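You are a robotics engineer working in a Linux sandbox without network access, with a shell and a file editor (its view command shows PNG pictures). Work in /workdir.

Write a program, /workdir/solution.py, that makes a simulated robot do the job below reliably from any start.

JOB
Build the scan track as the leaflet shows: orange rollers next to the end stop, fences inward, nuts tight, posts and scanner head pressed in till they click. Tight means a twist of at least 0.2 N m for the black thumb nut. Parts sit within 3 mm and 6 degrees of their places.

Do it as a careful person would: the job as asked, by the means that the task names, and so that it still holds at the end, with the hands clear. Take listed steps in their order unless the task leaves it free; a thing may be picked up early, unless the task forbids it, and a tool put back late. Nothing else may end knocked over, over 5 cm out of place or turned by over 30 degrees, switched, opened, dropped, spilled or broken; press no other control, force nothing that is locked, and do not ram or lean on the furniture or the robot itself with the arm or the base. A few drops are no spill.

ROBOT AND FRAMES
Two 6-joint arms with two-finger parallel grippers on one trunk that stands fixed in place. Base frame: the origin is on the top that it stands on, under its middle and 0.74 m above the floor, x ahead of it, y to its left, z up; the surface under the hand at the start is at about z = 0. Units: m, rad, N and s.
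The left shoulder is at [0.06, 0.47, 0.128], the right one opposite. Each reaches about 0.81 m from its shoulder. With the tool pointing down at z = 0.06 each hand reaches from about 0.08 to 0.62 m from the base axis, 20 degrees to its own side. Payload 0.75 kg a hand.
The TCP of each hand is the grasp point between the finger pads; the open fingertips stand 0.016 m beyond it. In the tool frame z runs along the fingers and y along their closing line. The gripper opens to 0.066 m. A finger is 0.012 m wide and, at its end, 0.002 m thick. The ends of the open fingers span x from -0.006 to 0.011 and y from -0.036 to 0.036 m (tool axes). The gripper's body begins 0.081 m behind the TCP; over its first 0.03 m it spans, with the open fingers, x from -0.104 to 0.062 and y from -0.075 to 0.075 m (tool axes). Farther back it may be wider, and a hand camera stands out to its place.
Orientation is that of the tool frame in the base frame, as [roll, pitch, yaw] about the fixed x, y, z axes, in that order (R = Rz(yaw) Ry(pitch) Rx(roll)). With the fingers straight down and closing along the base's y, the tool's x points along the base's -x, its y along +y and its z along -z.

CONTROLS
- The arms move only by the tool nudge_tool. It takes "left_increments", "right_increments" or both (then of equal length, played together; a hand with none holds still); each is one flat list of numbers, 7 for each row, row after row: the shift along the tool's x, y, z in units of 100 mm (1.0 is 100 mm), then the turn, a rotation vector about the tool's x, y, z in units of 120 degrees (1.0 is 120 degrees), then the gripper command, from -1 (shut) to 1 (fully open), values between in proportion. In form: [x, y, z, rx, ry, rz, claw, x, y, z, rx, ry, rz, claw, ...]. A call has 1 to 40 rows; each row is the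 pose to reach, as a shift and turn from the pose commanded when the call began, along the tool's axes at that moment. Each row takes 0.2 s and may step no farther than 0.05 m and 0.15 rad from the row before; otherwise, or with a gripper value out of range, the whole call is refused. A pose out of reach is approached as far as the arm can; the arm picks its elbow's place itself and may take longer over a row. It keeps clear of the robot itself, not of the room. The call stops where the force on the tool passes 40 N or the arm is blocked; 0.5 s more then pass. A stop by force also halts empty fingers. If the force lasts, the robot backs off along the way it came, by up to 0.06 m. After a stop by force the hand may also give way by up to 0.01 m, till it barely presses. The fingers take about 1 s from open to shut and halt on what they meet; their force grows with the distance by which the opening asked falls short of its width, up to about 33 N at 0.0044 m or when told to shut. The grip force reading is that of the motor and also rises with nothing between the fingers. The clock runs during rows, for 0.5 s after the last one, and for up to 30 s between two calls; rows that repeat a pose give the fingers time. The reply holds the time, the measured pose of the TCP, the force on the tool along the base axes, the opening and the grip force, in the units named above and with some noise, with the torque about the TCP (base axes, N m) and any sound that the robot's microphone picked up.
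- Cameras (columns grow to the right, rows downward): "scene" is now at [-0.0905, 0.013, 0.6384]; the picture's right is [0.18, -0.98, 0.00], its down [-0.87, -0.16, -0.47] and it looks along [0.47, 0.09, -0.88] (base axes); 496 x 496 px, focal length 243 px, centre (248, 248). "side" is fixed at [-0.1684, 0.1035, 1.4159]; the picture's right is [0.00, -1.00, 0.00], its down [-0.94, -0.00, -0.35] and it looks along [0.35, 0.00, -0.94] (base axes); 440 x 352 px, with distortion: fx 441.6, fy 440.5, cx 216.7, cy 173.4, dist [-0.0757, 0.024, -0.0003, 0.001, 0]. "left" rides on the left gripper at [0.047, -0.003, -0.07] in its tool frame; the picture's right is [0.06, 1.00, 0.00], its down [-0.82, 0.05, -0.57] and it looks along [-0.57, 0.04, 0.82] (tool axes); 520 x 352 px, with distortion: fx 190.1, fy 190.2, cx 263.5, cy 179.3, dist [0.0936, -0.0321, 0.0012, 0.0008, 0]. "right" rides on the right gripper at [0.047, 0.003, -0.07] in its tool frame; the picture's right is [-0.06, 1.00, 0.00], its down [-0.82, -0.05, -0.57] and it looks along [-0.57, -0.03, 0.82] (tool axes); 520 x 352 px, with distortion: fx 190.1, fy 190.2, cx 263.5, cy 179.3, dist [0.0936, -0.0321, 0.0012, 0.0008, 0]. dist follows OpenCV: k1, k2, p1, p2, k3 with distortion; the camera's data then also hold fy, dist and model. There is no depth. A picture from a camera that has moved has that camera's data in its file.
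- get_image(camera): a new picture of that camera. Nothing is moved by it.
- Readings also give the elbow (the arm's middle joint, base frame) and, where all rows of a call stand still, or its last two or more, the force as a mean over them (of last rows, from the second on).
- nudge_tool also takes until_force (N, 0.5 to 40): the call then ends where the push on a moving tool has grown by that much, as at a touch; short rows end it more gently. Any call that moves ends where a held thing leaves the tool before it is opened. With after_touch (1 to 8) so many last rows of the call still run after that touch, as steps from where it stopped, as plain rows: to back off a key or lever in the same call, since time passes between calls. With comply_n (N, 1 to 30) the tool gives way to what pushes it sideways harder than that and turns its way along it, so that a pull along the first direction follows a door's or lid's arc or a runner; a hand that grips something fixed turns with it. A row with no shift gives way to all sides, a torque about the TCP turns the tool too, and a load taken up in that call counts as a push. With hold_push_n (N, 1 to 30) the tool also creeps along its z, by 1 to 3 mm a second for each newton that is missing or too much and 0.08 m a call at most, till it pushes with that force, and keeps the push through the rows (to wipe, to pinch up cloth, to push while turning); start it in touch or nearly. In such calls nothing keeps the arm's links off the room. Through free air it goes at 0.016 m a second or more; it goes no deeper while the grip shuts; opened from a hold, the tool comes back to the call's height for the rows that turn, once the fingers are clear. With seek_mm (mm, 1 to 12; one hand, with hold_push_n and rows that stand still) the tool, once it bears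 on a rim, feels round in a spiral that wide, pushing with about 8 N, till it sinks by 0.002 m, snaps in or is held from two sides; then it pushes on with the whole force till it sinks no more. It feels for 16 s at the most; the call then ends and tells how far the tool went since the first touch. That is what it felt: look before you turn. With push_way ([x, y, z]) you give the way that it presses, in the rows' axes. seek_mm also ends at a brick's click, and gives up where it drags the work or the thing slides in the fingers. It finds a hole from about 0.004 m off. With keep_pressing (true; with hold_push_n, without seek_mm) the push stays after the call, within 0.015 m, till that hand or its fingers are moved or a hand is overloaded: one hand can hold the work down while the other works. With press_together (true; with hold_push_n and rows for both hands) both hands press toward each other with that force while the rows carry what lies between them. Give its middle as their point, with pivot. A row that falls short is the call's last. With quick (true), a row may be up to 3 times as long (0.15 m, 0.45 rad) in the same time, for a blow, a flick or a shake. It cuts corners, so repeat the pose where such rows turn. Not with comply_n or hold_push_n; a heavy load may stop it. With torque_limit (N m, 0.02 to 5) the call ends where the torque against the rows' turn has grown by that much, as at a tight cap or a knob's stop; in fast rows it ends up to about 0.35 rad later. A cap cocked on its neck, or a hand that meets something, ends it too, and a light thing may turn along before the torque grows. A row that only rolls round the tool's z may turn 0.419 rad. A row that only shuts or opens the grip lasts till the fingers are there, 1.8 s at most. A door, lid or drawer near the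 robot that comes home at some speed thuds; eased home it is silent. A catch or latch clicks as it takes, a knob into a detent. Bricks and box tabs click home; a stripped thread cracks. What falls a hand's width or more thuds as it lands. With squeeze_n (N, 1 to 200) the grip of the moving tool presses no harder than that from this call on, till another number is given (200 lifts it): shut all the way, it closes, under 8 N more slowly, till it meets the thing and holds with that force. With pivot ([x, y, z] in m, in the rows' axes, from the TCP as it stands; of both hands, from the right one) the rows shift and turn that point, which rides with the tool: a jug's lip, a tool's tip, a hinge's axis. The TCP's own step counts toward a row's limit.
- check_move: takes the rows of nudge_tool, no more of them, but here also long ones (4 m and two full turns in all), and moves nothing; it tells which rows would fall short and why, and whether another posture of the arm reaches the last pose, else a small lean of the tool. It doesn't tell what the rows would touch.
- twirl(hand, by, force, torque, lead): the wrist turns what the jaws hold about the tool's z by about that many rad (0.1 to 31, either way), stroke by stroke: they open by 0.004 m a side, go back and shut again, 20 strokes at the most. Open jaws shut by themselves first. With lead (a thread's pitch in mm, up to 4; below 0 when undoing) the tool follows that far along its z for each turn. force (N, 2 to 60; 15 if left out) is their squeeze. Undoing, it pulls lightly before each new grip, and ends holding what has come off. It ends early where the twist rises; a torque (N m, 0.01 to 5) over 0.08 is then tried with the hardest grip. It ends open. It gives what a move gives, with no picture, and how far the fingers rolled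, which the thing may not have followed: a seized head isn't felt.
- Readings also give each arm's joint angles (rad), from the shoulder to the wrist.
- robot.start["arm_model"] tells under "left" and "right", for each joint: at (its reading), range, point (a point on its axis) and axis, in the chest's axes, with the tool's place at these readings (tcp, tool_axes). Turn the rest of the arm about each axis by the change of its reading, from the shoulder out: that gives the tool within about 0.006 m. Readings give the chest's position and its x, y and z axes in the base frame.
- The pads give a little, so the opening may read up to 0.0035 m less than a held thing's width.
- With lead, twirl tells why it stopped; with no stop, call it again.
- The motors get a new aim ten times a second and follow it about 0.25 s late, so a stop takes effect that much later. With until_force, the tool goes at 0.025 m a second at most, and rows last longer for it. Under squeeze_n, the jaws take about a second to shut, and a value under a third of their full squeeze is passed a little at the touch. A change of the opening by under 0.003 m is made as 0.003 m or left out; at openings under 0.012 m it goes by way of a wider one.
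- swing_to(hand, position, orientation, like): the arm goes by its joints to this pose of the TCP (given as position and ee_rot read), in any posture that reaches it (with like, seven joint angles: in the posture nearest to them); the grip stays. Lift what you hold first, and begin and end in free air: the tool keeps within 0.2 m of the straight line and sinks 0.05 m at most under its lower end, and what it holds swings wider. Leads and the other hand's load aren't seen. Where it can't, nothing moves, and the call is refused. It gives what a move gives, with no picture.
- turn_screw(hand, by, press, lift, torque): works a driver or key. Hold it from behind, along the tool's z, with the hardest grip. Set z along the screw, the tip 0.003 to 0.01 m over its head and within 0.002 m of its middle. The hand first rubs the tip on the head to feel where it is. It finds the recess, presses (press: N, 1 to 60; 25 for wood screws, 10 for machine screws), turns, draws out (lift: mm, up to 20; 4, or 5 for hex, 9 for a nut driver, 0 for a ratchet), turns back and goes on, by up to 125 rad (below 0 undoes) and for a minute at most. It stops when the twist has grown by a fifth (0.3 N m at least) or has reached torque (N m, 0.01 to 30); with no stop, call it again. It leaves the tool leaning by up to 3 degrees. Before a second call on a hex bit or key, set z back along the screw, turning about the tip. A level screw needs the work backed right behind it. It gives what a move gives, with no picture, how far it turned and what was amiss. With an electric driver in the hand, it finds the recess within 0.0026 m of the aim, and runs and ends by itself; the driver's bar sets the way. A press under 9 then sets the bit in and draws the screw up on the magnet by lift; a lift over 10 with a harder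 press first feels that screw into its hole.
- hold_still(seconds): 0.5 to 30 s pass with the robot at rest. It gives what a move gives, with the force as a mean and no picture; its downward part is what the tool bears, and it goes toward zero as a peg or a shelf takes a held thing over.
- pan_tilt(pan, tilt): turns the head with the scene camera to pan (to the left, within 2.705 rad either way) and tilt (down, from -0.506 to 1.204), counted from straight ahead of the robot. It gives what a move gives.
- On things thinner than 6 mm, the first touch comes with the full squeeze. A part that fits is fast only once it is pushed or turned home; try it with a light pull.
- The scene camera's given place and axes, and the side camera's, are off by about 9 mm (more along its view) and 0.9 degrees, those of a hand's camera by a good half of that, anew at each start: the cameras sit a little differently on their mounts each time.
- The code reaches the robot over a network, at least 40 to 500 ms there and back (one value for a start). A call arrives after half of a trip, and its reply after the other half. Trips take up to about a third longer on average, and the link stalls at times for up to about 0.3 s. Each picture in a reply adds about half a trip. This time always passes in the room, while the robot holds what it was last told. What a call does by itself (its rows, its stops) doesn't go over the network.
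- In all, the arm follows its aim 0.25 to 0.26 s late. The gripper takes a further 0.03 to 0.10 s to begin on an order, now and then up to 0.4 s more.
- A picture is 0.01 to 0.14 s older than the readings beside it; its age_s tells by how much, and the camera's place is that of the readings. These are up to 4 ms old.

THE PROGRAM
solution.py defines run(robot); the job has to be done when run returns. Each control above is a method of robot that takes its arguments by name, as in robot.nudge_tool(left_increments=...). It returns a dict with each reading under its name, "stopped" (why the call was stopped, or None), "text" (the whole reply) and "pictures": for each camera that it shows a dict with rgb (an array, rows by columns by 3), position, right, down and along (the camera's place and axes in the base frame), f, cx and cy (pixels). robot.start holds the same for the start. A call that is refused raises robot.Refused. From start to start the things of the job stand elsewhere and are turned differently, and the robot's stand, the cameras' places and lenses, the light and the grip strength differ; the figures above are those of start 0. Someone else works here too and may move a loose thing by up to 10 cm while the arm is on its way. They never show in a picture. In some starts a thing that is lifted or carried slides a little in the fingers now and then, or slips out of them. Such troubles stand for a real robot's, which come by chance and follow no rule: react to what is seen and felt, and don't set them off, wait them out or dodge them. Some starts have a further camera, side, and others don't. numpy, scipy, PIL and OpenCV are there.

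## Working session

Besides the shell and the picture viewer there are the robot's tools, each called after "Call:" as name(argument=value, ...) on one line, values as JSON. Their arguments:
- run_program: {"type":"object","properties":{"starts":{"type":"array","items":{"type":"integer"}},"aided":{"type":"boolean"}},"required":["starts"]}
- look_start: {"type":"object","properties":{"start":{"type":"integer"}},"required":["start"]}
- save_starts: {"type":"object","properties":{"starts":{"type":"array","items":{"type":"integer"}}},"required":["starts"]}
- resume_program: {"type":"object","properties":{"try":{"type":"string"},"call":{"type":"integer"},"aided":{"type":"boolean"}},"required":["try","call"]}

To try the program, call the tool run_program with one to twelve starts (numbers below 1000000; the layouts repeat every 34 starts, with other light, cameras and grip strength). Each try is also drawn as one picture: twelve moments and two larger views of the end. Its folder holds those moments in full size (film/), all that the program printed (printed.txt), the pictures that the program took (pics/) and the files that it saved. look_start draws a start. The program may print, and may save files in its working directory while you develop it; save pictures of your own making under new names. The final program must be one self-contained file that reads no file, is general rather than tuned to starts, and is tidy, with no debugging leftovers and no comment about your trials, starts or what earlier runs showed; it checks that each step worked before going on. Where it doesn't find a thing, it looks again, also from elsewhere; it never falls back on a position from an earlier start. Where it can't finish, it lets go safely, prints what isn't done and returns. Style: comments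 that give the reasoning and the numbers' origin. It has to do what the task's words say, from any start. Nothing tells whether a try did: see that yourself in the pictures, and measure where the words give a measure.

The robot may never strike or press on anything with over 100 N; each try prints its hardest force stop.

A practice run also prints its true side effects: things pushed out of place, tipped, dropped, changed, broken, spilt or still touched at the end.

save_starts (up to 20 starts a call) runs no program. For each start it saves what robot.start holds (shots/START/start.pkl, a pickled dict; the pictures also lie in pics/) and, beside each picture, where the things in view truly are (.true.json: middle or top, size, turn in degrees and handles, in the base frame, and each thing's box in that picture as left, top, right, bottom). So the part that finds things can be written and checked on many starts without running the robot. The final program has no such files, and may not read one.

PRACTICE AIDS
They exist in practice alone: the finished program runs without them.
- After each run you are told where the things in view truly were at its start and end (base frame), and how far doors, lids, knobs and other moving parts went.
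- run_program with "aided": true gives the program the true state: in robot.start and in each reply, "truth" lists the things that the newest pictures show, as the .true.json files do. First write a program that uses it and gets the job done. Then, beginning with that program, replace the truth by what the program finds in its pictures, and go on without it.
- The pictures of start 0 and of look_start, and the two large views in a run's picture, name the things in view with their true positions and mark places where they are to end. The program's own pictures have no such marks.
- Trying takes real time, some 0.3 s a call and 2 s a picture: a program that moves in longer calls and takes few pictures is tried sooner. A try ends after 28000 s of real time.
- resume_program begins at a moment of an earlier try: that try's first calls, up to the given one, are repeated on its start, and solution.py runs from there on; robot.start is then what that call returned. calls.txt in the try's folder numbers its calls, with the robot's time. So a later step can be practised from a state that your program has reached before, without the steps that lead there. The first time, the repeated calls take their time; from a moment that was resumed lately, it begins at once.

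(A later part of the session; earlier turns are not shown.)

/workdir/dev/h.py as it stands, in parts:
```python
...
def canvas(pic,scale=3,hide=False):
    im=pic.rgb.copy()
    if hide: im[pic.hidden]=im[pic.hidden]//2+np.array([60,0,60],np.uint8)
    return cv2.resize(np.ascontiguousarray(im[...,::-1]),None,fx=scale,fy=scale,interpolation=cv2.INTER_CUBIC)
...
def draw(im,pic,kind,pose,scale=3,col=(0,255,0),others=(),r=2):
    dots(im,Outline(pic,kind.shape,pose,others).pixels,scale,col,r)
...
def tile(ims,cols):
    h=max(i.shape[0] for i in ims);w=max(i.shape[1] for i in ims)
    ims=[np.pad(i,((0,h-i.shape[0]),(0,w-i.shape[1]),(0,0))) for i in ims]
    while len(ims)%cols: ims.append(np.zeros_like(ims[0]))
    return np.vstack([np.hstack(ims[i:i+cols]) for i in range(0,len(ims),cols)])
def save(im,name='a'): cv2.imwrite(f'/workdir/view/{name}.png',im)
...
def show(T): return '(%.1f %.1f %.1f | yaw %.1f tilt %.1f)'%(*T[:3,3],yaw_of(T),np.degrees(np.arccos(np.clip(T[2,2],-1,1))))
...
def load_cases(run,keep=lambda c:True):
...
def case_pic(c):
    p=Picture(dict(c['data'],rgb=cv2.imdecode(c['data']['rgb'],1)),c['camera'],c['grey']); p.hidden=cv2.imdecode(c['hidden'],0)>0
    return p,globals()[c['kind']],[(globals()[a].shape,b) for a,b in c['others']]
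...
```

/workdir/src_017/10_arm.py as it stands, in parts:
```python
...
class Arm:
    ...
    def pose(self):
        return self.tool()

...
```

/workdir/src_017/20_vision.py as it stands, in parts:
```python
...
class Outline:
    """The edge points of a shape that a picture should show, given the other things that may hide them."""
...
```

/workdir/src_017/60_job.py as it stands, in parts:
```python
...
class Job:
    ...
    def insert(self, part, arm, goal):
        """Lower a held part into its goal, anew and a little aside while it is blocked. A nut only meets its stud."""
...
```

```bash
cd /workdir && cat src/90_dev.py && cat dev/h.py && cat tools/lg.sh tools/dbg.py tools/raw.py && cat build.py
```

```text
# ================================================================ development hooks (not in the final file)
import pickle, os, time, sys, traceback, glob
np.set_printoptions(suppress=True, precision=2, linewidth=200)
DEV = dict(n=0, base=0, pics=0, draw=True, t0=time.time(), depth=0, out='dbg', log='dev.log')
KINDS = {name: value for name, value in list(globals().items()) if isinstance(value, Kind)}


def show(T):
    return '(%.1f %.1f %.1f|yaw %.1f tilt %.1f)' % (*T[:3, 3], np.degrees(np.arctan2(T[1, 0], T[0, 0])), np.degrees(np.arccos(np.clip(T[2, 2], -1, 1))))


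def show6(s):
    return '[%.1f %.1f %.1f|%.1f %.1f %.1f]' % (*s[:3], *np.degrees(s[3:]))


def log(*a):
    with open(DEV['log'], 'a') as f:
        print('#%d' % DEV['n'], *a, file=f)


class Logged:
    def __init__(self, robot):
        self._r, self.start, self.Refused = robot, robot.start, robot.Refused
        self._f = open('log.pkl', 'wb')
        pickle.dump(('start', None, robot.start), self._f)

    def __getattr__(self, name):
        def call(**kw):
            DEV['n'] += 1
            try:
                r = getattr(self._r, name)(**kw)
            except self.Refused as e:
                log('REFUSED', name, e)
                pickle.dump((name, kw, str(e)), self._f)
                raise
            s = dict(r)
            if s.get('pictures'):
                s['pictures'] = {c: dict(p, rgb=cv2.imencode('.png', p['rgb'])[1]) for c, p in s['pictures'].items()}
            pickle.dump((name, kw, s), self._f)
            self._f.flush()
            if r.get('stopped'):
                log('STOPPED', name, r['stopped'])
            extra = [l for l in r.get('text', '').splitlines() if 'joints allow a turn' not in l and not l.startswith(('stops so far', 'stopped in', 'left_', 'right_', 't:', 'chest', 'head pan'))]
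            if extra and name != 'get_image':
                log('TEXT', name, ' | '.join(extra))
            return r
        return call


_measure, _detect = measure, detect


def overlay(picture, kind, prior, fit, others):
    k = 2
    im = picture.rgb.copy()
    im[picture.hidden] = im[picture.hidden] // 2 + np.array([25, 0, 25], np.uint8)
    im = cv2.resize(np.ascontiguousarray(im[..., ::-1]), None, fx=k, fy=k, interpolation=cv2.INTER_CUBIC)
    for pose, col in ((prior, (255, 0, 255)), (fit.pose, (0, 255, 0))):
        for u, v in Outline(picture, kind.shape, pose, others).pixels:
            x, y = int(round((u + .5) * k - .5)), int(round((v + .5) * k - .5))
            im[y:y + 1 + (col[1] > 0), x:x + 1 + (col[1] > 0)] = col
    cv2.putText(im, '#%d %s %.2f' % (DEV['n'], kind.name, fit.score), (5, 20), 0, 0.7, (0, 255, 255), 2)
    os.makedirs(DEV['out'], exist_ok=True)
    name = '%s/%04d_%s' % (DEV['out'], DEV['n'], kind.name.split()[-1])
    name += '_%d' % len(glob.glob(name + '*'))
    cv2.imwrite(name + '.jpg', im, [cv2.IMWRITE_JPEG_QUALITY, 92])


def measure(picture, kind, prior, covariance, others=(), slide=0):
    fit = _measure(picture, kind, prior, covariance, others, slide)
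    if not DEV['depth']:
        names = {id(k.shape): n for n, k in KINDS.items()}
        with open('cases.pkl', 'ab') as f:
            pickle.dump(dict(n=DEV['n'], kind=names[id(kind.shape)], camera=picture.pose, hidden=cv2.imencode('.png', picture.hidden.astype(np.uint8))[1], grey=picture.grey,
                             prior=prior, covariance=covariance, others=[(names[id(a)], b) for a, b in others], slide=slide, pose=fit.pose, support=fit.support, by=sys._getframe(2).f_code.co_name), f)
        sd = np.sqrt(np.diag(np.linalg.inv(fit.information + np.linalg.inv(covariance))))
        log('  fit', kind.name, show(fit.pose), 'moved', show6(step_between(prior, fit.pose)), 'sd', show6(sd), 'score %.2f' % fit.score, fit.support, 'col %.2f' % colour_score(picture, kind, fit.pose))
        if DEV['draw']:
            overlay(picture, kind, prior, fit, others)
    return fit


def detect(picture, kind, count, allowed, others=()):
    DEV['depth'] += 1
    fits = _detect(picture, kind, count, allowed, others)
    DEV['depth'] -= 1
    log('  detect', kind.name, count, *['%s %.2f' % (show(f.pose), f.score) for f in fits])
    return fits


class Saver(pickle.Pickler):
    def persistent_id(self, obj):
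        if isinstance(obj, Kind):
            return next(n for n, k in KINDS.items() if k is obj)
        if isinstance(obj, Logged) or obj is DEV.get('robot', self):
            return 'robot'
        if isinstance(obj, type) and obj.__name__ in ('Arm', 'Part', 'Bench', 'Shape', 'Job', 'Move', 'Site'):
            return 'class ' + obj.__name__


class Loader(pickle.Unpickler):
    def persistent_load(self, pid):
        return DEV['robot'] if pid == 'robot' else globals()[pid[6:]] if pid.startswith('class ') else KINDS[pid]


def checkpoint(obj, tag=''):
    os.makedirs('ck', exist_ok=True)
    with open('ck/%04d.pkl' % DEV['n'], 'wb') as f:
        Saver(f).dump(obj)
    log('CHECKPOINT', tag, 'real %.0f s' % (time.time() - DEV['t0']))


def restore(path):
    DEV['n'] = int(os.path.basename(path)[:4])
    return Loader(open(path, 'rb')).load()


_run = globals().get('run')


def run(robot):
    robot = DEV['robot'] = Logged(robot)
    try:
        globals().get('experiment', _run)(robot)
    except Exception:
        log(traceback.format_exc())
        print(traceback.format_exc()[-500:])
    log('END real %.0f s' % (time.time() - DEV['t0']))
import glob,pickle,json,sys,time,os
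import numpy as np,cv2
np.set_printoptions(suppress=True,precision=2,linewidth=200)
for _p in sorted(glob.glob('/workdir/src/[0-8]*.py')): exec(compile(open(_p).read(),_p,'exec'),globals())
sys.path.insert(0,'/workdir/dev')
from lay import things
class Fake:
    class Refused(Exception): pass
    def __init__(s,start): s.start=start
def shot(s): return pickle.load(open(f'/workdir/shots/{s}/start.pkl','rb'))
def canvas(pic,scale=3,hide=False):
    im=pic.rgb.copy()
    if hide: im[pic.hidden]=im[pic.hidden]//2+np.array([60,0,60],np.uint8)
    return cv2.resize(np.ascontiguousarray(im[...,::-1]),None,fx=scale,fy=scale,interpolation=cv2.INTER_CUBIC)
def dots(im,px,scale=3,col=(0,255,0),r=1):
    for u,v in px:
        x,y=int(round((u+.5)*scale-.5)),int(round((v+.5)*scale-.5))
        if 0<=x<im.shape[1] and 0<=y<im.shape[0]: im[y:y+r,x:x+r]=col
def draw(im,pic,kind,pose,scale=3,col=(0,255,0),others=(),r=2):
    dots(im,Outline(pic,kind.shape,pose,others).pixels,scale,col,r)
def crop(im,scale,x0,y0,x1,y1): return im[y0*scale:y1*scale,x0*scale:x1*scale]
def tile(ims,cols):
    h=max(i.shape[0] for i in ims);w=max(i.shape[1] for i in ims)
    ims=[np.pad(i,((0,h-i.shape[0]),(0,w-i.shape[1]),(0,0))) for i in ims]
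    while len(ims)%cols: ims.append(np.zeros_like(ims[0]))
    return np.vstack([np.hstack(ims[i:i+cols]) for i in range(0,len(ims),cols)])
def save(im,name='a'): cv2.imwrite(f'/workdir/view/{name}.png',im)
def yaw_of(T): return np.degrees(np.arctan2(T[1,0],T[0,0]))
def show(T): return '(%.1f %.1f %.1f | yaw %.1f tilt %.1f)'%(*T[:3,3],yaw_of(T),np.degrees(np.arccos(np.clip(T[2,2],-1,1))))
def load_log(run):
    f=open(glob.glob(f'/workdir/runs/{run}/log.pkl')[0],'rb'); L=[]
    while True:
        try: L.append(pickle.load(f))
        except EOFError: break
    for name,kw,r in L[1:]:
        if isinstance(r,dict):
            for p in (r.get('pictures') or {}).values(): p['rgb']=cv2.imdecode(p['rgb'],1)
    return L
class Loader(pickle.Unpickler):
    def persistent_load(s,pid): return None if pid=='robot' else globals()[pid[6:]] if pid.startswith('class ') else globals()[pid]
def load_ck(run,n=None):
    fs=sorted(glob.glob(f'/workdir/runs/{run}/ck/*.pkl'))
    if n is not None: fs=[f for f in fs if int(os.path.basename(f)[:4])<=n]
    return Loader(open(fs[-1],'rb')).load()
class One:
    def __init__(s,r,start=None): s.r=r; s.start=start
    def get_image(s,camera): return s.r
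def pic_at(L,n,bench):
    bench.robot=One(L[n][2],L[0][2]); cam=L[n][1]['camera']
    r=next(L[k][2] for k in range(n,-1,-1) if isinstance(L[k][2],dict) and 'left_position' in L[k][2])
    for a in bench.arms: a.clicks=0; a.read(r)
    return bench.picture(cam)
def true_bench(s):
    b=Bench(Fake(shot(s))); T=things(s); P=lambda t,z=0:shift(*(1000*np.array(t['centre'][:2])),z)@turn(Z,t['yaw']*DEG)
    for a in b.arms: a.joints=a.parking.copy()
    g=lambda n:[t for t in T if n in t['name']]
    b.parts.append(Part(FRAME,P(g('frame')[0],5)))
    ro=np.array([t['centre'][:2] for t in g('roller')])*1000; tray=Part(TRAY,shift(ro[:,0].min()+138,ro[0,1])); b.parts.append(tray)
    for t in g('roller'): b.parts.append(Part(ORANGE if 'brake' in t['name'] else STEEL,shift(*(1000*np.array(t['centre'])))@turn(Z,np.pi/2),tray))
    st=Part(STAND,shift(ro[:,0].min()+193,ro[0,1]-620)); b.parts.append(st)
    for y in STAND_PLACES: b.parts.append(Part(POST if y else HEAD,st.pose@shift(0,y,STAND_TOP),st))
    for k,n in((STOP,'end stop'),(RAIL,'rail'),(BEAM,'beam'),(NUT,'nut')):
        for t in g(n): b.parts.append(Part(k,P(t)))
    b.parts.append(Part(LEAFLET,shift(ro[:,0].min()+320,max(ro[0,1]-315,-68))@turn(Y,30.5*DEG)))
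    return b
def load_cases(run,keep=lambda c:True):
    C=[]
    with open(f'/workdir/runs/{run}/cases.pkl','rb') as f:
        while True:
            try: C.append(pickle.load(f))
            except EOFError: break
    C=[c for c in C if keep(c)]; want={c['n'] for c in C}; D={}
    with open(f'/workdir/runs/{run}/log.pkl','rb') as f:
        n=-1
        while True:
            try: name,kw,r=pickle.load(f); n+=1
            except EOFError: break
            if n in want: D[n]=r['pictures'][kw['camera']]
    for c in C: c['data']=D[c['n']]; c['run']=run
    return C
def case_pic(c):
    p=Picture(dict(c['data'],rgb=cv2.imdecode(c['data']['rgb'],1)),c['camera'],c['grey']); p.hidden=cv2.imdecode(c['hidden'],0)>0
    return p,globals()[c['kind']],[(globals()[a].shape,b) for a,b in c['others']]
def firsts(C):
    seen=set(); return [c for c in C if not((c['n'],c['kind']) in seen or seen.add((c['n'],c['kind'])))]
def s6(s): return '[%.1f %.1f %.1f|%.1f %.1f %.1f]'%(*s[:3],*np.degrees(s[3:]))
def bright(im,top=99.5): return np.clip(255*(im/np.percentile(im,top))**.8,0,255).astype(np.uint8)
#!/bin/bash
# lg.sh run from to [width]
awk -F'[# ]' -v a=$2 -v b=$3 '$2>=a && $2<=b' /workdir/runs/$1/dev.log | sed -e 's/ sd \[[^]]*\]//' -e 's/nudge_tool //' -e 's/(the readings are from after the stop); the commanded pose is now the measured one//' | cut -c1-${4:-170}
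import cv2,glob,sys,numpy as np
# dbg.py run cols scale name...
run,cols,sc=sys.argv[1],int(sys.argv[2]),float(sys.argv[3])
ims=[]
for n in sys.argv[4:]:
    box=None
    if ':' in n: n,*box=n.split(':'); box=[2*int(b) for b in box]
    r=run
    if '/' in n: r,n=n.split('/')
    f=sorted(glob.glob(f'/workdir/runs/{r}/dbg/*{n}*'))[0]; im=cv2.imread(f)
    if box: im=im[box[1]:box[3],box[0]:box[2]]
    ims.append(cv2.resize(im,None,fx=sc,fy=sc,interpolation=cv2.INTER_AREA if sc<1 else cv2.INTER_CUBIC))
h=max(i.shape[0] for i in ims);w=max(i.shape[1] for i in ims)
ims=[np.pad(i,((0,h-i.shape[0]),(0,w-i.shape[1]),(0,0))) for i in ims]
while len(ims)%cols: ims.append(np.zeros_like(ims[0]))
cv2.imwrite('/workdir/view/a.png',np.vstack([np.hstack(ims[i:i+cols]) for i in range(0,len(ims),cols)]))
# raw.py cols scale run/n:x0:y0:x1:y1 ... -> view/a.png (brightened raw crops with pixel ticks)
import sys,pickle,cv2,numpy as np
cols,sc=int(sys.argv[1]),int(sys.argv[2]); req=[]
for a in sys.argv[3:]:
    n,*box=a.split(':')
    if '/' in n: run,n=n.split('/')
    req.append((run,int(n),[int(b) for b in box] or [0,0,9999,9999]))
D={}
for run in {r[0] for r in req}:
    want={r[1] for r in req if r[0]==run}; f=open(f'/workdir/runs/{run}/log.pkl','rb')
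    for n in range(max(want)+1):
        name,kw,r=pickle.load(f)
        if n in want: D[run,n]=cv2.imdecode(r['pictures'][kw['camera']]['rgb'],1)[...,::-1]
ims=[]
for run,n,(x0,y0,x1,y1) in req:
    im=D[run,n][y0:y1,x0:x1].astype(float); im=np.clip(255*(im/np.percentile(im,99.5))**.7,0,255).astype(np.uint8)
    im=cv2.resize(im,None,fx=sc,fy=sc,interpolation=cv2.INTER_CUBIC); cv2.putText(im,str(n),(3,16),0,.6,(0,255,255),2); ims.append(im)
h=max(i.shape[0] for i in ims);w=max(i.shape[1] for i in ims)
ims=[np.pad(i,((0,h-i.shape[0]),(0,w-i.shape[1]),(0,0))) for i in ims]
while len(ims)%cols: ims.append(np.zeros_like(ims[0]))
cv2.imwrite('/workdir/view/a.png',np.vstack([np.hstack(ims[i:i+cols]) for i in range(0,len(ims),cols)]))
#!/usr/bin/env python3
"""build.py [final | extra dev files...]: concatenates src/[0-8]*.py (+ dev hooks) into solution.py"""
import sys,glob
parts=sorted(glob.glob('/workdir/src/[0-8]*.py'))
if sys.argv[1:]!=['final']: parts+=['/workdir/src/90_dev.py']+sys.argv[1:]
text=''.join(open(p).read() for p in parts)
compile(text,'solution.py','exec')
open('/workdir/solution.py','w').write(text)
print(len(text.splitlines()),'lines')
```

```bash
cd /workdir && tools/lg.sh 017_start3 440 450 200; echo ----; tools/lg.sh 017_start31 775 805 200
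```

```text
#440   fit nut (149.8 -73.5 -0.4|yaw 0.0 tilt 0.1) moved [0.2 0.2 0.0|0.0 -0.0 0.0] score 0.60 [0.61 0.6  0.61] col 1.00
#441   pick 24 [ 0.51  1.18 -1.98] [ 0.5 -1.9  1.1]
#442   pick 10 [-0.03  0.91 -0.41] [ 0.1 -2.5  2.1]
#443   pick 0 [ 0.09  0.31 -0.48] [ 0.3 -0.2  1.4]
#444   closed 23.0 33.2 [-0.1 -0.4 0.4|0.1 -0.1 0.2] [ 0.38 -1.04  4.01]
#445   lifted 23.0 [ 0.4 -0.5 -1.9]
#447   fit frame (292.8 48.7 4.2|yaw -92.7 tilt 0.1) moved [-1.2 0.7 0.2|0.0 0.0 0.1] score 0.00 [0. 0. 0.] col 0.14
#447 TROUBLE the frame is not where it was
#448 SET DOWN nut cost 7.1 (175.0 175.0 0.0|yaw 0.0 tilt 0.0)
#450   fit nut (178.0 172.7 29.6|yaw 0.0 tilt 0.9) moved [0.1 0.7 1.1|0.2 -0.1 -0.0] score 0.47 [0.51 0.63 0.47] col 0.76
----
#775   lifted 14.6 [ 0.2 -0.1 -3. ]
#777   fit frame (355.6 56.8 4.8|yaw -89.3 tilt 0.2) moved [-0.1 -2.5 0.0|0.0 -0.0 -0.0] score 0.46 [0.57 0.5  0.46] col 0.18
#777   fit post (467.8 59.3 58.7|yaw 60.2 tilt 3.8) moved [-6.4 -1.7 -6.1|-1.5 2.6 -0.3] score 0.23 [0.28 0.39 0.23] col 0.21
#777   fit post (467.4 58.4 58.6|yaw 60.5 tilt 4.5) moved [-7.5 -1.8 -6.2|-1.7 3.4 -0.0] score 0.25 [0.3  0.41 0.25] col 0.22
#781   over [-0.6   0.54  2.83] [-0.8 -1.6 -3. ]
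#782   down 16.0 [ 1.28  1.45 16.91] [0.4 0.4 1.9]
#783   down 12.0 [ 2.2   1.27 16.6 ] [-1.  -2.4  4. ]
#784   down 8.0 [ 4.94  4.62 15.76] [6.1 5.8 8.9]
#785   down 4.0 [ 5.01  4.85 15.77] [4.7 5.5 9.1]
#787   fit frame (357.9 56.9 5.0|yaw -89.5 tilt 0.2) moved [-0.1 2.3 0.1|-0.0 0.0 -0.1] score 0.23 [0.23 0.66 0.37] col 0.21
#787   fit post (468.2 76.1 53.4|yaw 60.5 tilt 2.8) moved [-1.1 -2.9 -5.4|-2.2 0.8 -0.4] score 0.24 [0.3  0.29 0.24] col 0.25
#787   fit post (463.7 76.1 50.0|yaw 60.9 tilt 6.3) moved [-3.4 1.0 -8.8|0.9 -4.8 -0.0] score 0.24 [0.24 0.35 0.34] col 0.24
#791   over [5.35 1.48 7.39] [-1.9 -5.1  4.7]
#792   down 16.0 [ 5.68  4.13 26.83] [ 1.5 -2.   9.5]
#794   fit frame (355.6 56.8 4.8|yaw -89.3 tilt 0.2) moved [-0.0 -0.0 0.0|0.0 -0.0 0.0] score 0.00 [0. 0. 0.] col 0.23
#794 TROUBLE the frame is not where it was
#795 SET DOWN post cost 10.3 (470.5 -216.2 20.8|yaw -0.2 tilt 0.1)
#797   fit stand (470.5 -278.5 0.2|yaw -0.1 tilt 0.2) moved [0.0 0.0 -0.0|-0.0 0.0 0.0] score 0.00 [0. 0. 0.] col 0.04
#797 TROUBLE setting down the stand is not where it was
#798 SET DOWN post cost 108.0 (470.5 -216.2 20.8|yaw -0.2 tilt 0.1)
#800   fit stand (470.5 -278.5 0.2|yaw -0.1 tilt 0.2) moved [0.0 0.0 -0.0|-0.0 0.0 0.0] score 0.00 [0. 0. 0.] col 0.04
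#800 TROUBLE setting down the stand is not where it was
#801 SET DOWN post cost 108.0 (470.5 -216.2 20.8|yaw -0.2 tilt 0.1)
#803   fit stand (470.5 -278.5 0.2|yaw -0.1 tilt 0.2) moved [0.0 0.0 -0.0|-0.0 0.0 0.0] score 0.00 [0. 0. 0.] col 0.04
#803 TROUBLE setting down the stand is not where it was
```

```bash
cd /workdir && cat > dev/t_zero.py <<'E'
import sys; sys.path.insert(0,'dev')
from h import *
for run,ns in (('017_start3',[447]),('017_start31',[794,797]),('017_start50',[804,930])):
    for c in load_cases(run,lambda c:c['n'] in ns):
        p,k,oth=case_pic(c)
        print(run,c['n'],c['kind'],'cam',p.pose[:3,3],'hidden frac %.2f'%p.hidden.mean(),len(Outline(p,k.shape,c['prior']).points),len(Outline(p,k.shape,c['prior'],oth).points))
        for (nm,pl),o in zip(c['others'],oth):
            n=len(Outline(p,k.shape,c['prior'],[o]).points)
            if n<20: print('   hidden by',nm,show(pl),n)
E
python3 dev/t_zero.py; python3 tools/dbg.py 017_start31 2 0.6 0777_post_1 0787_post_1 0794_frame_0 0797_stand_0
```

```text
017_start3 447 FRAME cam [208.95 138.22 166.17] hidden frac 0.39 311 92
017_start31 794 FRAME cam [426.39   7.97 181.02] hidden frac 0.46 284 2
017_start31 797 STAND cam [ 401.16 -248.11  184.11] hidden frac 0.46 4 0
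   hidden by LEAFLET (596.3 31.2 2.7 | yaw -0.6 tilt 30.0) 4
   hidden by TRAY (417.9 339.9 2.6 | yaw -0.1 tilt 0.2) 4
   hidden by STEEL (356.1 23.9 37.9 | yaw 0.7 tilt 0.2) 4
   hidden by ORANGE (357.2 -72.1 38.0 | yaw 0.7 tilt 0.2) 4
   hidden by STEEL (355.5 71.9 37.8 | yaw 0.7 tilt 0.2) 4
   hidden by STEEL (355.0 119.9 37.8 | yaw 0.7 tilt 0.2) 4
   hidden by ORANGE (356.6 -24.1 38.0 | yaw 0.7 tilt 0.2) 4
   hidden by STEEL (353.9 215.9 37.6 | yaw 0.7 tilt 0.2) 4
   hidden by STEEL (354.4 167.9 37.7 | yaw 0.7 tilt 0.2) 4
   hidden by POST (249.5 70.7 32.6 | yaw -89.3 tilt 0.2) 4
   hidden by HEAD (470.5 -278.4 19.7 | yaw -0.1 tilt 0.2) 4
   hidden by POST (466.9 -210.2 60.0 | yaw 30.2 tilt 0.6) 0
   hidden by RAIL (431.5 72.8 44.6 | yaw 90.7 tilt 0.2) 4
   hidden by RAIL (279.5 71.0 45.0 | yaw -89.3 tilt 0.2) 4
   hidden by STOP (357.5 -112.2 7.1 | yaw -89.3 tilt 0.2) 4
   hidden by BEAM (587.3 -443.4 -0.6 | yaw 4.9 tilt 0.2) 4
   hidden by NUT (430.2 192.8 49.5 | yaw -89.3 tilt 0.2) 4
   hidden by NUT (278.2 191.0 49.8 | yaw -89.3 tilt 0.2) 4
   hidden by NUT (432.9 -47.2 49.8 | yaw -89.3 tilt 0.2) 4
   hidden by NUT (280.9 -49.0 50.2 | yaw -89.3 tilt 0.2) 4
017_start50 804 FRAME cam [374.86 147.27 177.08] hidden frac 0.42 71 0
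   hidden by RAIL (433.3 174.0 45.0 | yaw 91.1 tilt 0.2) 18
017_start50 930 FRAME cam [320.99  99.37 208.4 ] hidden frac 0.39 400 18
```

View /workdir/view/a.png

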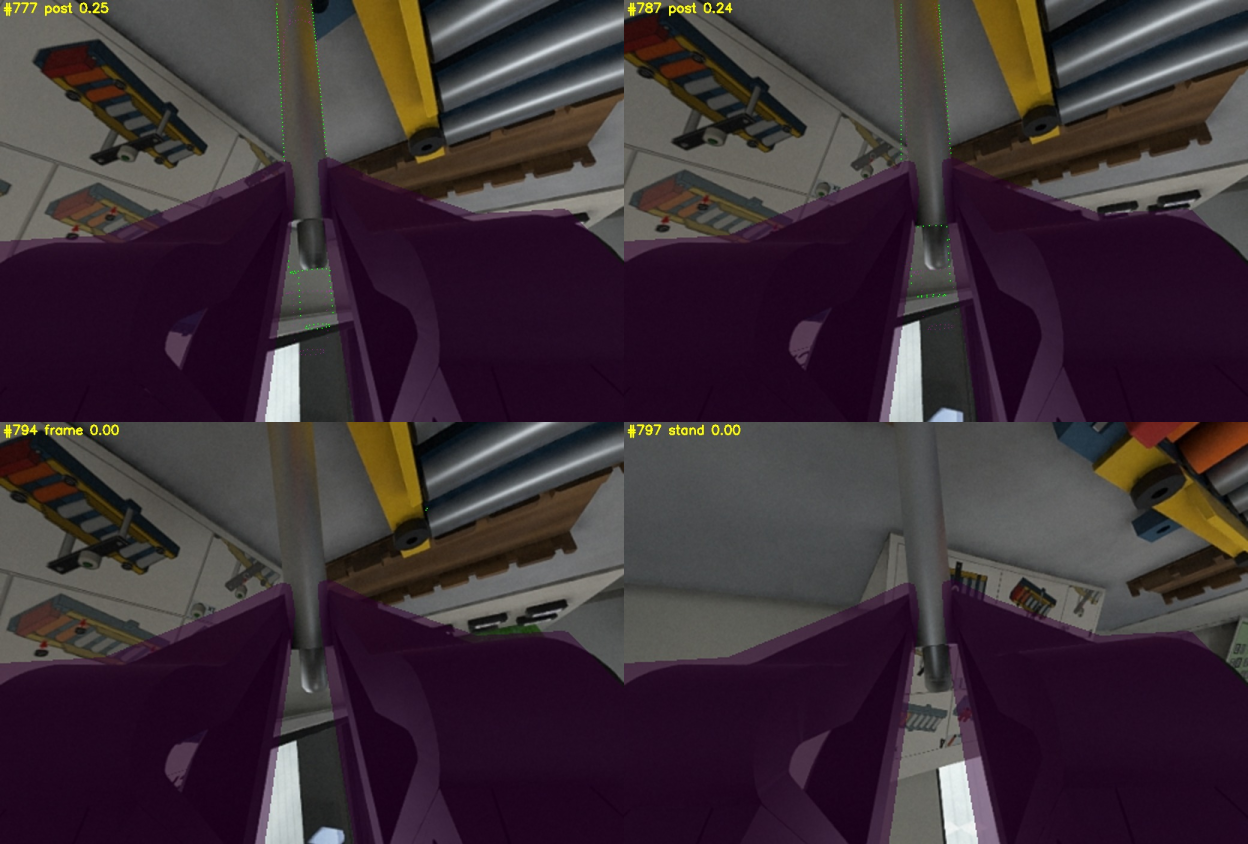

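```bash
cd /workdir && cat > dev/t_zero.py <<'E'
import sys; sys.path.insert(0,'dev')
from h import *
ims=[]
for run,ns in (('017_start3',[447]),('017_start50',[804,930])):
    for c in load_cases(run,lambda c:c['n'] in ns):
        p,k,oth=case_pic(c)
        print(run,c['n'],c['kind'],len(Outline(p,k.shape,c['prior'],oth).points),len(Outline(p,k.shape,c['pose'],oth).points))
        im=canvas(p,2,True); draw(im,p,k,c['prior'],2,(0,255,0),oth); ims.append(cv2.resize(im,None,fx=.6,fy=.6,interpolation=cv2.INTER_AREA))
save(tile(ims,2))
E
python3 dev/t_zero.py; tools/lg.sh 017_start31 755 776 200
```

```text
017_start3 447 FRAME 92 8
017_start50 804 FRAME 0 0
017_start50 930 FRAME 18 8
#755   press [-0.01 -0.51 -0.69] [ 1.36 -2.82  6.93] 8.7
#756   press [-0.01 -0.5  -0.69] [ 1.16 -1.91  7.59] 8.7
#757   press [ 0.2   0.2  -0.78] [ 1.15 -3.24 11.64] 8.7
#758   press [-0.3   0.79 -0.98] [-0.03 -0.72 12.86] 8.7
#759 TEXT heard: snap
#759   press [-0.51  0.19 -1.98] [ 0.41 -2.83 17.43] 8.7
#763 CHECKPOINT post real 1573 s
#763 PLAN post right cost 7.6 final True (470.6 -216.4 104.8|yaw -75.1 tilt 145.1) (464.2 73.2 117.0|yaw -119.4 tilt 145.2)
#766   fit stand (470.8 -278.4 0.2|yaw -0.2 tilt 0.2) moved [0.3 0.3 -0.2|-0.0 0.0 -0.0] score 0.55 [0.55 0.68 0.63] col 0.23
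#766   fit post (470.8 -216.2 20.4|yaw -0.2 tilt 0.2) moved [-0.1 0.1 0.9|-0.0 0.1 -0.0] score 0.34 [0.5  0.34 0.38] col 0.17
#766   fit post (470.8 -216.2 20.7|yaw -0.2 tilt 0.1) moved [-0.2 0.1 1.2|0.3 0.1 -0.0] score 0.33 [0.5  0.33 0.37] col 0.16
#768   fit stand (470.5 -278.5 0.2|yaw -0.1 tilt 0.2) moved [-0.3 -0.1 0.0|-0.0 -0.0 0.0] score 0.55 [0.55 0.7  0.65] col 0.19
#768   fit post (470.5 -216.2 20.8|yaw -0.2 tilt 0.1) moved [-0.0 0.1 0.3|0.1 0.0 -0.0] score 0.40 [0.5  0.4  0.45] col 0.09
#768   fit post (470.5 -216.2 21.0|yaw -0.2 tilt 0.5) moved [-0.0 0.1 0.5|0.6 0.2 0.0] score 0.40 [0.5  0.4  0.45] col 0.09
#769   pick 24 [-0.26  0.56  0.38] [ 0.9 -0.8  1.5]
#771   pick 10 [-0.07  2.31  0.31] [ 3.5  1.5 -1.1]
#773   pick 0 [ 0.27  0.27 -0.27] [ 4.5  1.6 -0.5]
#774   closed 14.6 32.9 [-0.7 0.4 0.4|0.2 -0.2 -0.1] [ 5.08  1.64 -0.38]
#775   lifted 14.6 [ 0.2 -0.1 -3. ]
```

View /workdir/view/a.png

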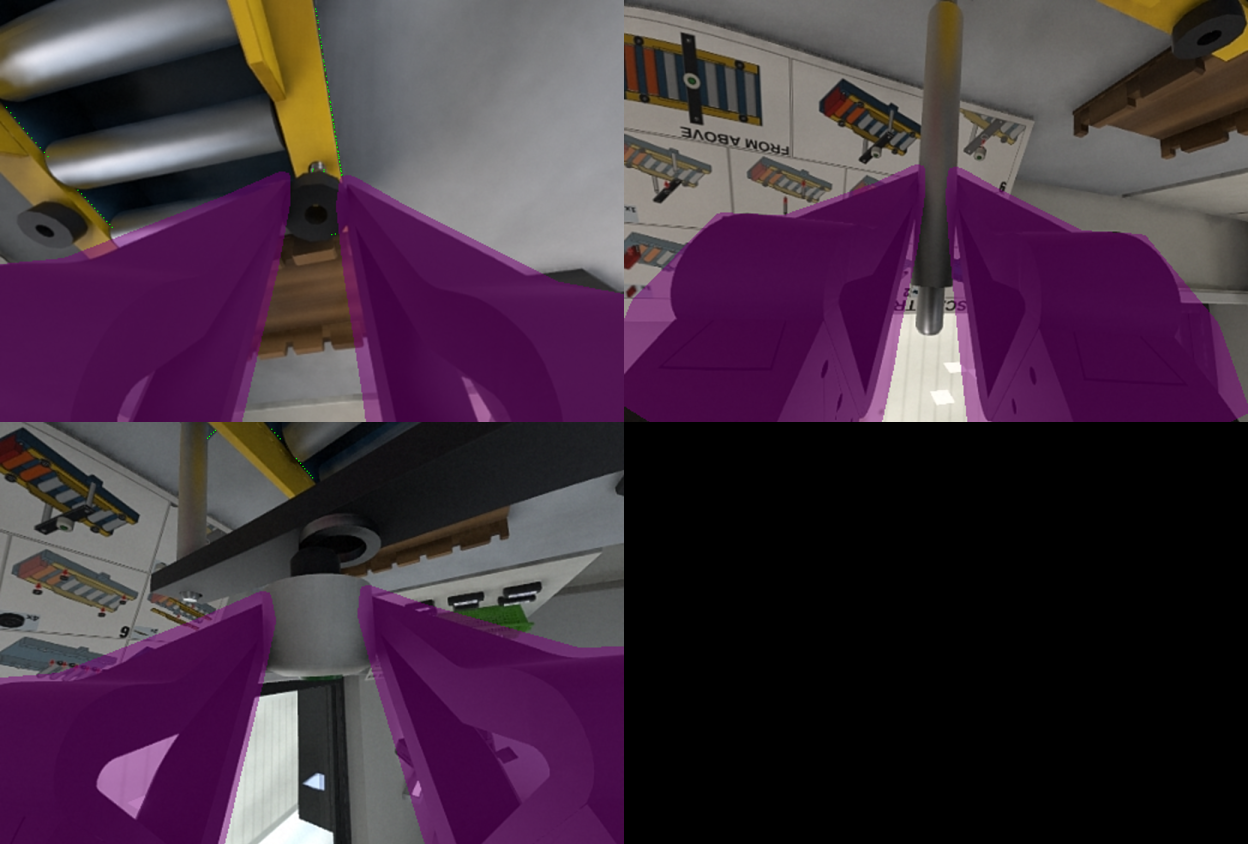

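```bash
cd /workdir && grep -n "CHECKPOINT\|TROUBLE\|PLAN\|SET DOWN" runs/017_start1/dev.log | cut -c1-190 | head -90
```

```text
34:#44 CHECKPOINT steel roller real 126 s
35:#44 PLAN steel roller left cost 0.0 final True (548.2 532.8 29.6|yaw -89.4 tilt 178.9) (68.3 263.6 42.2|yaw 80.5 tilt 179.7)
57:#72 CHECKPOINT steel roller real 167 s
58:#72 PLAN steel roller left cost 0.0 final True (272.3 529.8 30.6|yaw -89.4 tilt 178.9) (116.1 254.6 44.3|yaw 80.8 tilt 179.8)
81:#97 CHECKPOINT steel roller real 205 s
82:#97 PLAN steel roller left cost 0.0 final True (502.3 532.3 29.7|yaw -89.4 tilt 178.9) (163.4 246.9 44.3|yaw 80.8 tilt 179.8)
105:#122 CHECKPOINT steel roller real 242 s
106:#122 PLAN steel roller left cost 0.0 final True (410.3 531.3 30.1|yaw -89.4 tilt 178.9) (257.9 231.5 44.6|yaw 80.8 tilt 179.7)
129:#147 CHECKPOINT steel roller real 280 s
130:#147 PLAN steel roller left cost 0.0 final True (364.3 530.8 30.3|yaw -89.4 tilt 178.9) (210.8 238.8 44.1|yaw 80.8 tilt 179.7)
152:#171 CHECKPOINT orange roller real 315 s
153:#171 PLAN orange roller left cost 0.0 final True (318.3 530.3 30.4|yaw -89.4 tilt 178.9) (352.8 215.8 44.8|yaw 80.8 tilt 179.7)
176:#196 CHECKPOINT orange roller real 350 s
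177:#196 PLAN orange roller left cost 0.0 final True (456.3 531.8 29.9|yaw -89.4 tilt 178.9) (305.1 223.6 44.4|yaw 80.8 tilt 179.7)
199:#220 CHECKPOINT end stop real 387 s
200:#220 PLAN end stop right cost 18.5 final False (609.0 -95.4 55.0|yaw 163.0 tilt 147.4) (180.3 -92.5 56.0|yaw -30.0 tilt 150.0)
217:#243 PLAN end stop left cost 0.0 final True (135.1 -63.9 55.5|yaw 150.2 tilt 179.3) (392.6 212.5 63.7|yaw 80.8 tilt 179.8)
258:#289 CHECKPOINT rail real 497 s
259:#289 PLAN rail left cost 0.9 final True (504.8 238.7 25.7|yaw 86.2 tilt 179.9) (163.4 166.2 70.8|yaw 170.8 tilt 179.8)
282:#313 CHECKPOINT rail real 528 s
283:#313 PLAN rail left cost 1.9 final True (571.0 223.5 25.8|yaw -90.5 tilt 172.8) (184.9 299.5 71.1|yaw 170.7 tilt 175.0)
306:#340 CHECKPOINT nut real 566 s
307:#340 PLAN nut left cost 1.9 final True (146.5 7.3 20.1|yaw -169.1 tilt 180.0) (102.5 322.0 70.6|yaw -129.2 tilt 179.9)
323:#363 PLAN nut left cost 0.0 final False (102.4 321.7 79.0|yaw -129.6 tilt 179.9) None
572:#1105 CHECKPOINT nut real 1610 s
573:#1105 PLAN nut left cost 1.9 final True (233.4 -45.1 20.0|yaw 150.9 tilt 180.0) (339.3 282.0 69.8|yaw -69.5 tilt 179.9)
589:#1130 PLAN nut left cost 0.0 final False (339.0 283.0 78.4|yaw -84.3 tilt 179.9) None
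614:#1186 CHECKPOINT nut real 1805 s
615:#1186 PLAN nut left cost 1.9 final True (240.2 35.3 20.0|yaw -132.9 tilt 180.0) (77.9 171.3 70.2|yaw -129.2 tilt 179.9)
631:#1211 PLAN nut left cost 0.0 final False (77.2 171.2 78.2|yaw -144.0 tilt 179.9) None
657:#1265 CHECKPOINT nut real 1997 s
658:#1265 PLAN nut left cost 1.9 final True (333.9 26.0 20.4|yaw 10.6 tilt 180.0) (314.5 133.2 69.3|yaw -114.1 tilt 179.9)
674:#1290 PLAN nut left cost 0.0 final False (313.9 133.7 78.3|yaw -114.0 tilt 179.9) None
699:#1342 CHECKPOINT post real 2220 s
700:#1342 PLAN post left cost 3.3 final True (468.4 -15.7 103.7|yaw 134.6 tilt 154.8) (224.0 331.9 117.5|yaw 95.9 tilt 155.1)
707:#1348 TROUBLE a post is not where it was
710:#1351 PLAN post left cost 4.9 final True (417.9 -85.1 99.7|yaw 130.3 tilt 149.9) (224.0 331.9 117.5|yaw 95.9 tilt 150.1)
713:#1354 TROUBLE a post is not where it was
720:#1361 PLAN post left cost 6.2 final True (411.4 -101.5 100.0|yaw 122.1 tilt 144.8) (224.0 331.9 117.5|yaw 96.0 tilt 145.1)
723:#1364 TROUBLE a post is not where it was
728:#1369 PLAN post left cost 6.2 final True (440.5 -83.6 100.2|yaw 116.9 tilt 145.4) (224.0 331.9 117.5|yaw 96.0 tilt 145.1)
731:#1372 PLAN post left cost 8.4 final True (448.5 -103.6 102.6|yaw 116.7 tilt 140.5) (224.0 331.9 117.5|yaw 96.0 tilt 140.1)
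734:#1374 PLAN post left cost 14.7 final True (460.6 -126.9 108.5|yaw 118.5 tilt 134.3) (224.0 331.9 117.5|yaw -174.2 tilt 125.0)
737:#1376 PLAN post right cost 15.7 final False (468.1 -138.5 107.5|yaw 130.5 tilt 169.4) (467.8 -16.1 105.4|yaw -134.6 tilt 160.0)
740:#1379 TROUBLE the post does not stay put
741:#1379 PLAN post left cost 15.1 final True (468.5 -140.1 105.4|yaw 120.3 tilt 129.9) (224.0 331.9 117.5|yaw 96.0 tilt 130.1)
770:#1407 PLAN post left cost 0.0 final False (228.4 332.7 166.7|yaw 171.1 tilt 179.7) None
785:#1423 CHECKPOINT post real 2400 s
786:#1423 PLAN post right cost 2.7 final True (468.4 -140.5 105.3|yaw -49.3 tilt 162.1) (191.1 121.0 115.4|yaw 50.7 tilt 159.6)
789:#1426 PLAN post right cost 2.4 final True (465.2 -116.8 106.3|yaw 100.8 tilt 166.0) (191.1 121.0 115.4|yaw 50.7 tilt 159.6)
792:#1428 PLAN post right cost 2.4 final True (469.6 -97.1 106.9|yaw 100.4 tilt 166.3) (191.1 121.0 115.4|yaw 50.7 tilt 159.6)
797:#1434 PLAN post right cost 2.7 final True (473.4 -82.3 102.8|yaw 85.6 tilt 167.8) (191.1 121.0 115.4|yaw 35.6 tilt 154.7)
806:#1443 TROUBLE the fingers missed the post
807:#1447 PLAN post right cost 4.1 final True (475.6 -83.0 101.5|yaw -109.2 tilt 160.2) (191.1 121.0 115.4|yaw -54.0 tilt 144.7)
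810:#1449 TROUBLE a post is not where it was
817:#1455 PLAN post right cost 2.0 final True (425.1 -101.7 99.8|yaw 147.1 tilt 160.5) (191.1 121.0 115.4|yaw -99.2 tilt 159.6)
820:#1457 TROUBLE a post is not where it was
823:#1459 PLAN post right cost 2.0 final True (440.6 -77.6 100.5|yaw -158.9 tilt 160.3) (191.1 121.0 115.4|yaw -99.2 tilt 159.6)
826:#1461 TROUBLE a post is not where it was
829:#1463 PLAN post left cost 3.1 final True (569.2 94.9 99.3|yaw 135.2 tilt 155.0) (191.1 121.0 115.4|yaw 80.8 tilt 155.4)
832:#1466 PLAN post left cost 2.0 final True (579.4 110.2 103.5|yaw 168.2 tilt 156.4) (191.1 121.0 115.4|yaw 80.8 tilt 165.4)
841:#1477 TROUBLE the fingers missed the post
842:#1481 PLAN post left cost 3.2 final True (581.2 111.5 105.1|yaw 5.2 tilt 153.9) (191.1 121.0 115.4|yaw -114.2 tilt 160.4)
845:#1483 PLAN post left cost 3.8 final True (590.6 114.9 113.1|yaw 5.1 tilt 155.7) (191.1 121.0 115.4|yaw -114.2 tilt 160.4)
850:#1488 PLAN post left cost 4.3 final True (603.7 123.1 112.6|yaw 5.2 tilt 151.2) (191.1 121.0 115.4|yaw -114.2 tilt 155.4)
859:#1496 TROUBLE the fingers missed the post
860:#1500 PLAN post left cost 4.9 final True (602.0 125.2 112.9|yaw -158.3 tilt 149.0) (191.1 121.0 115.4|yaw 80.7 tilt 150.4)
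863:#1502 TROUBLE a post is not where it was
```

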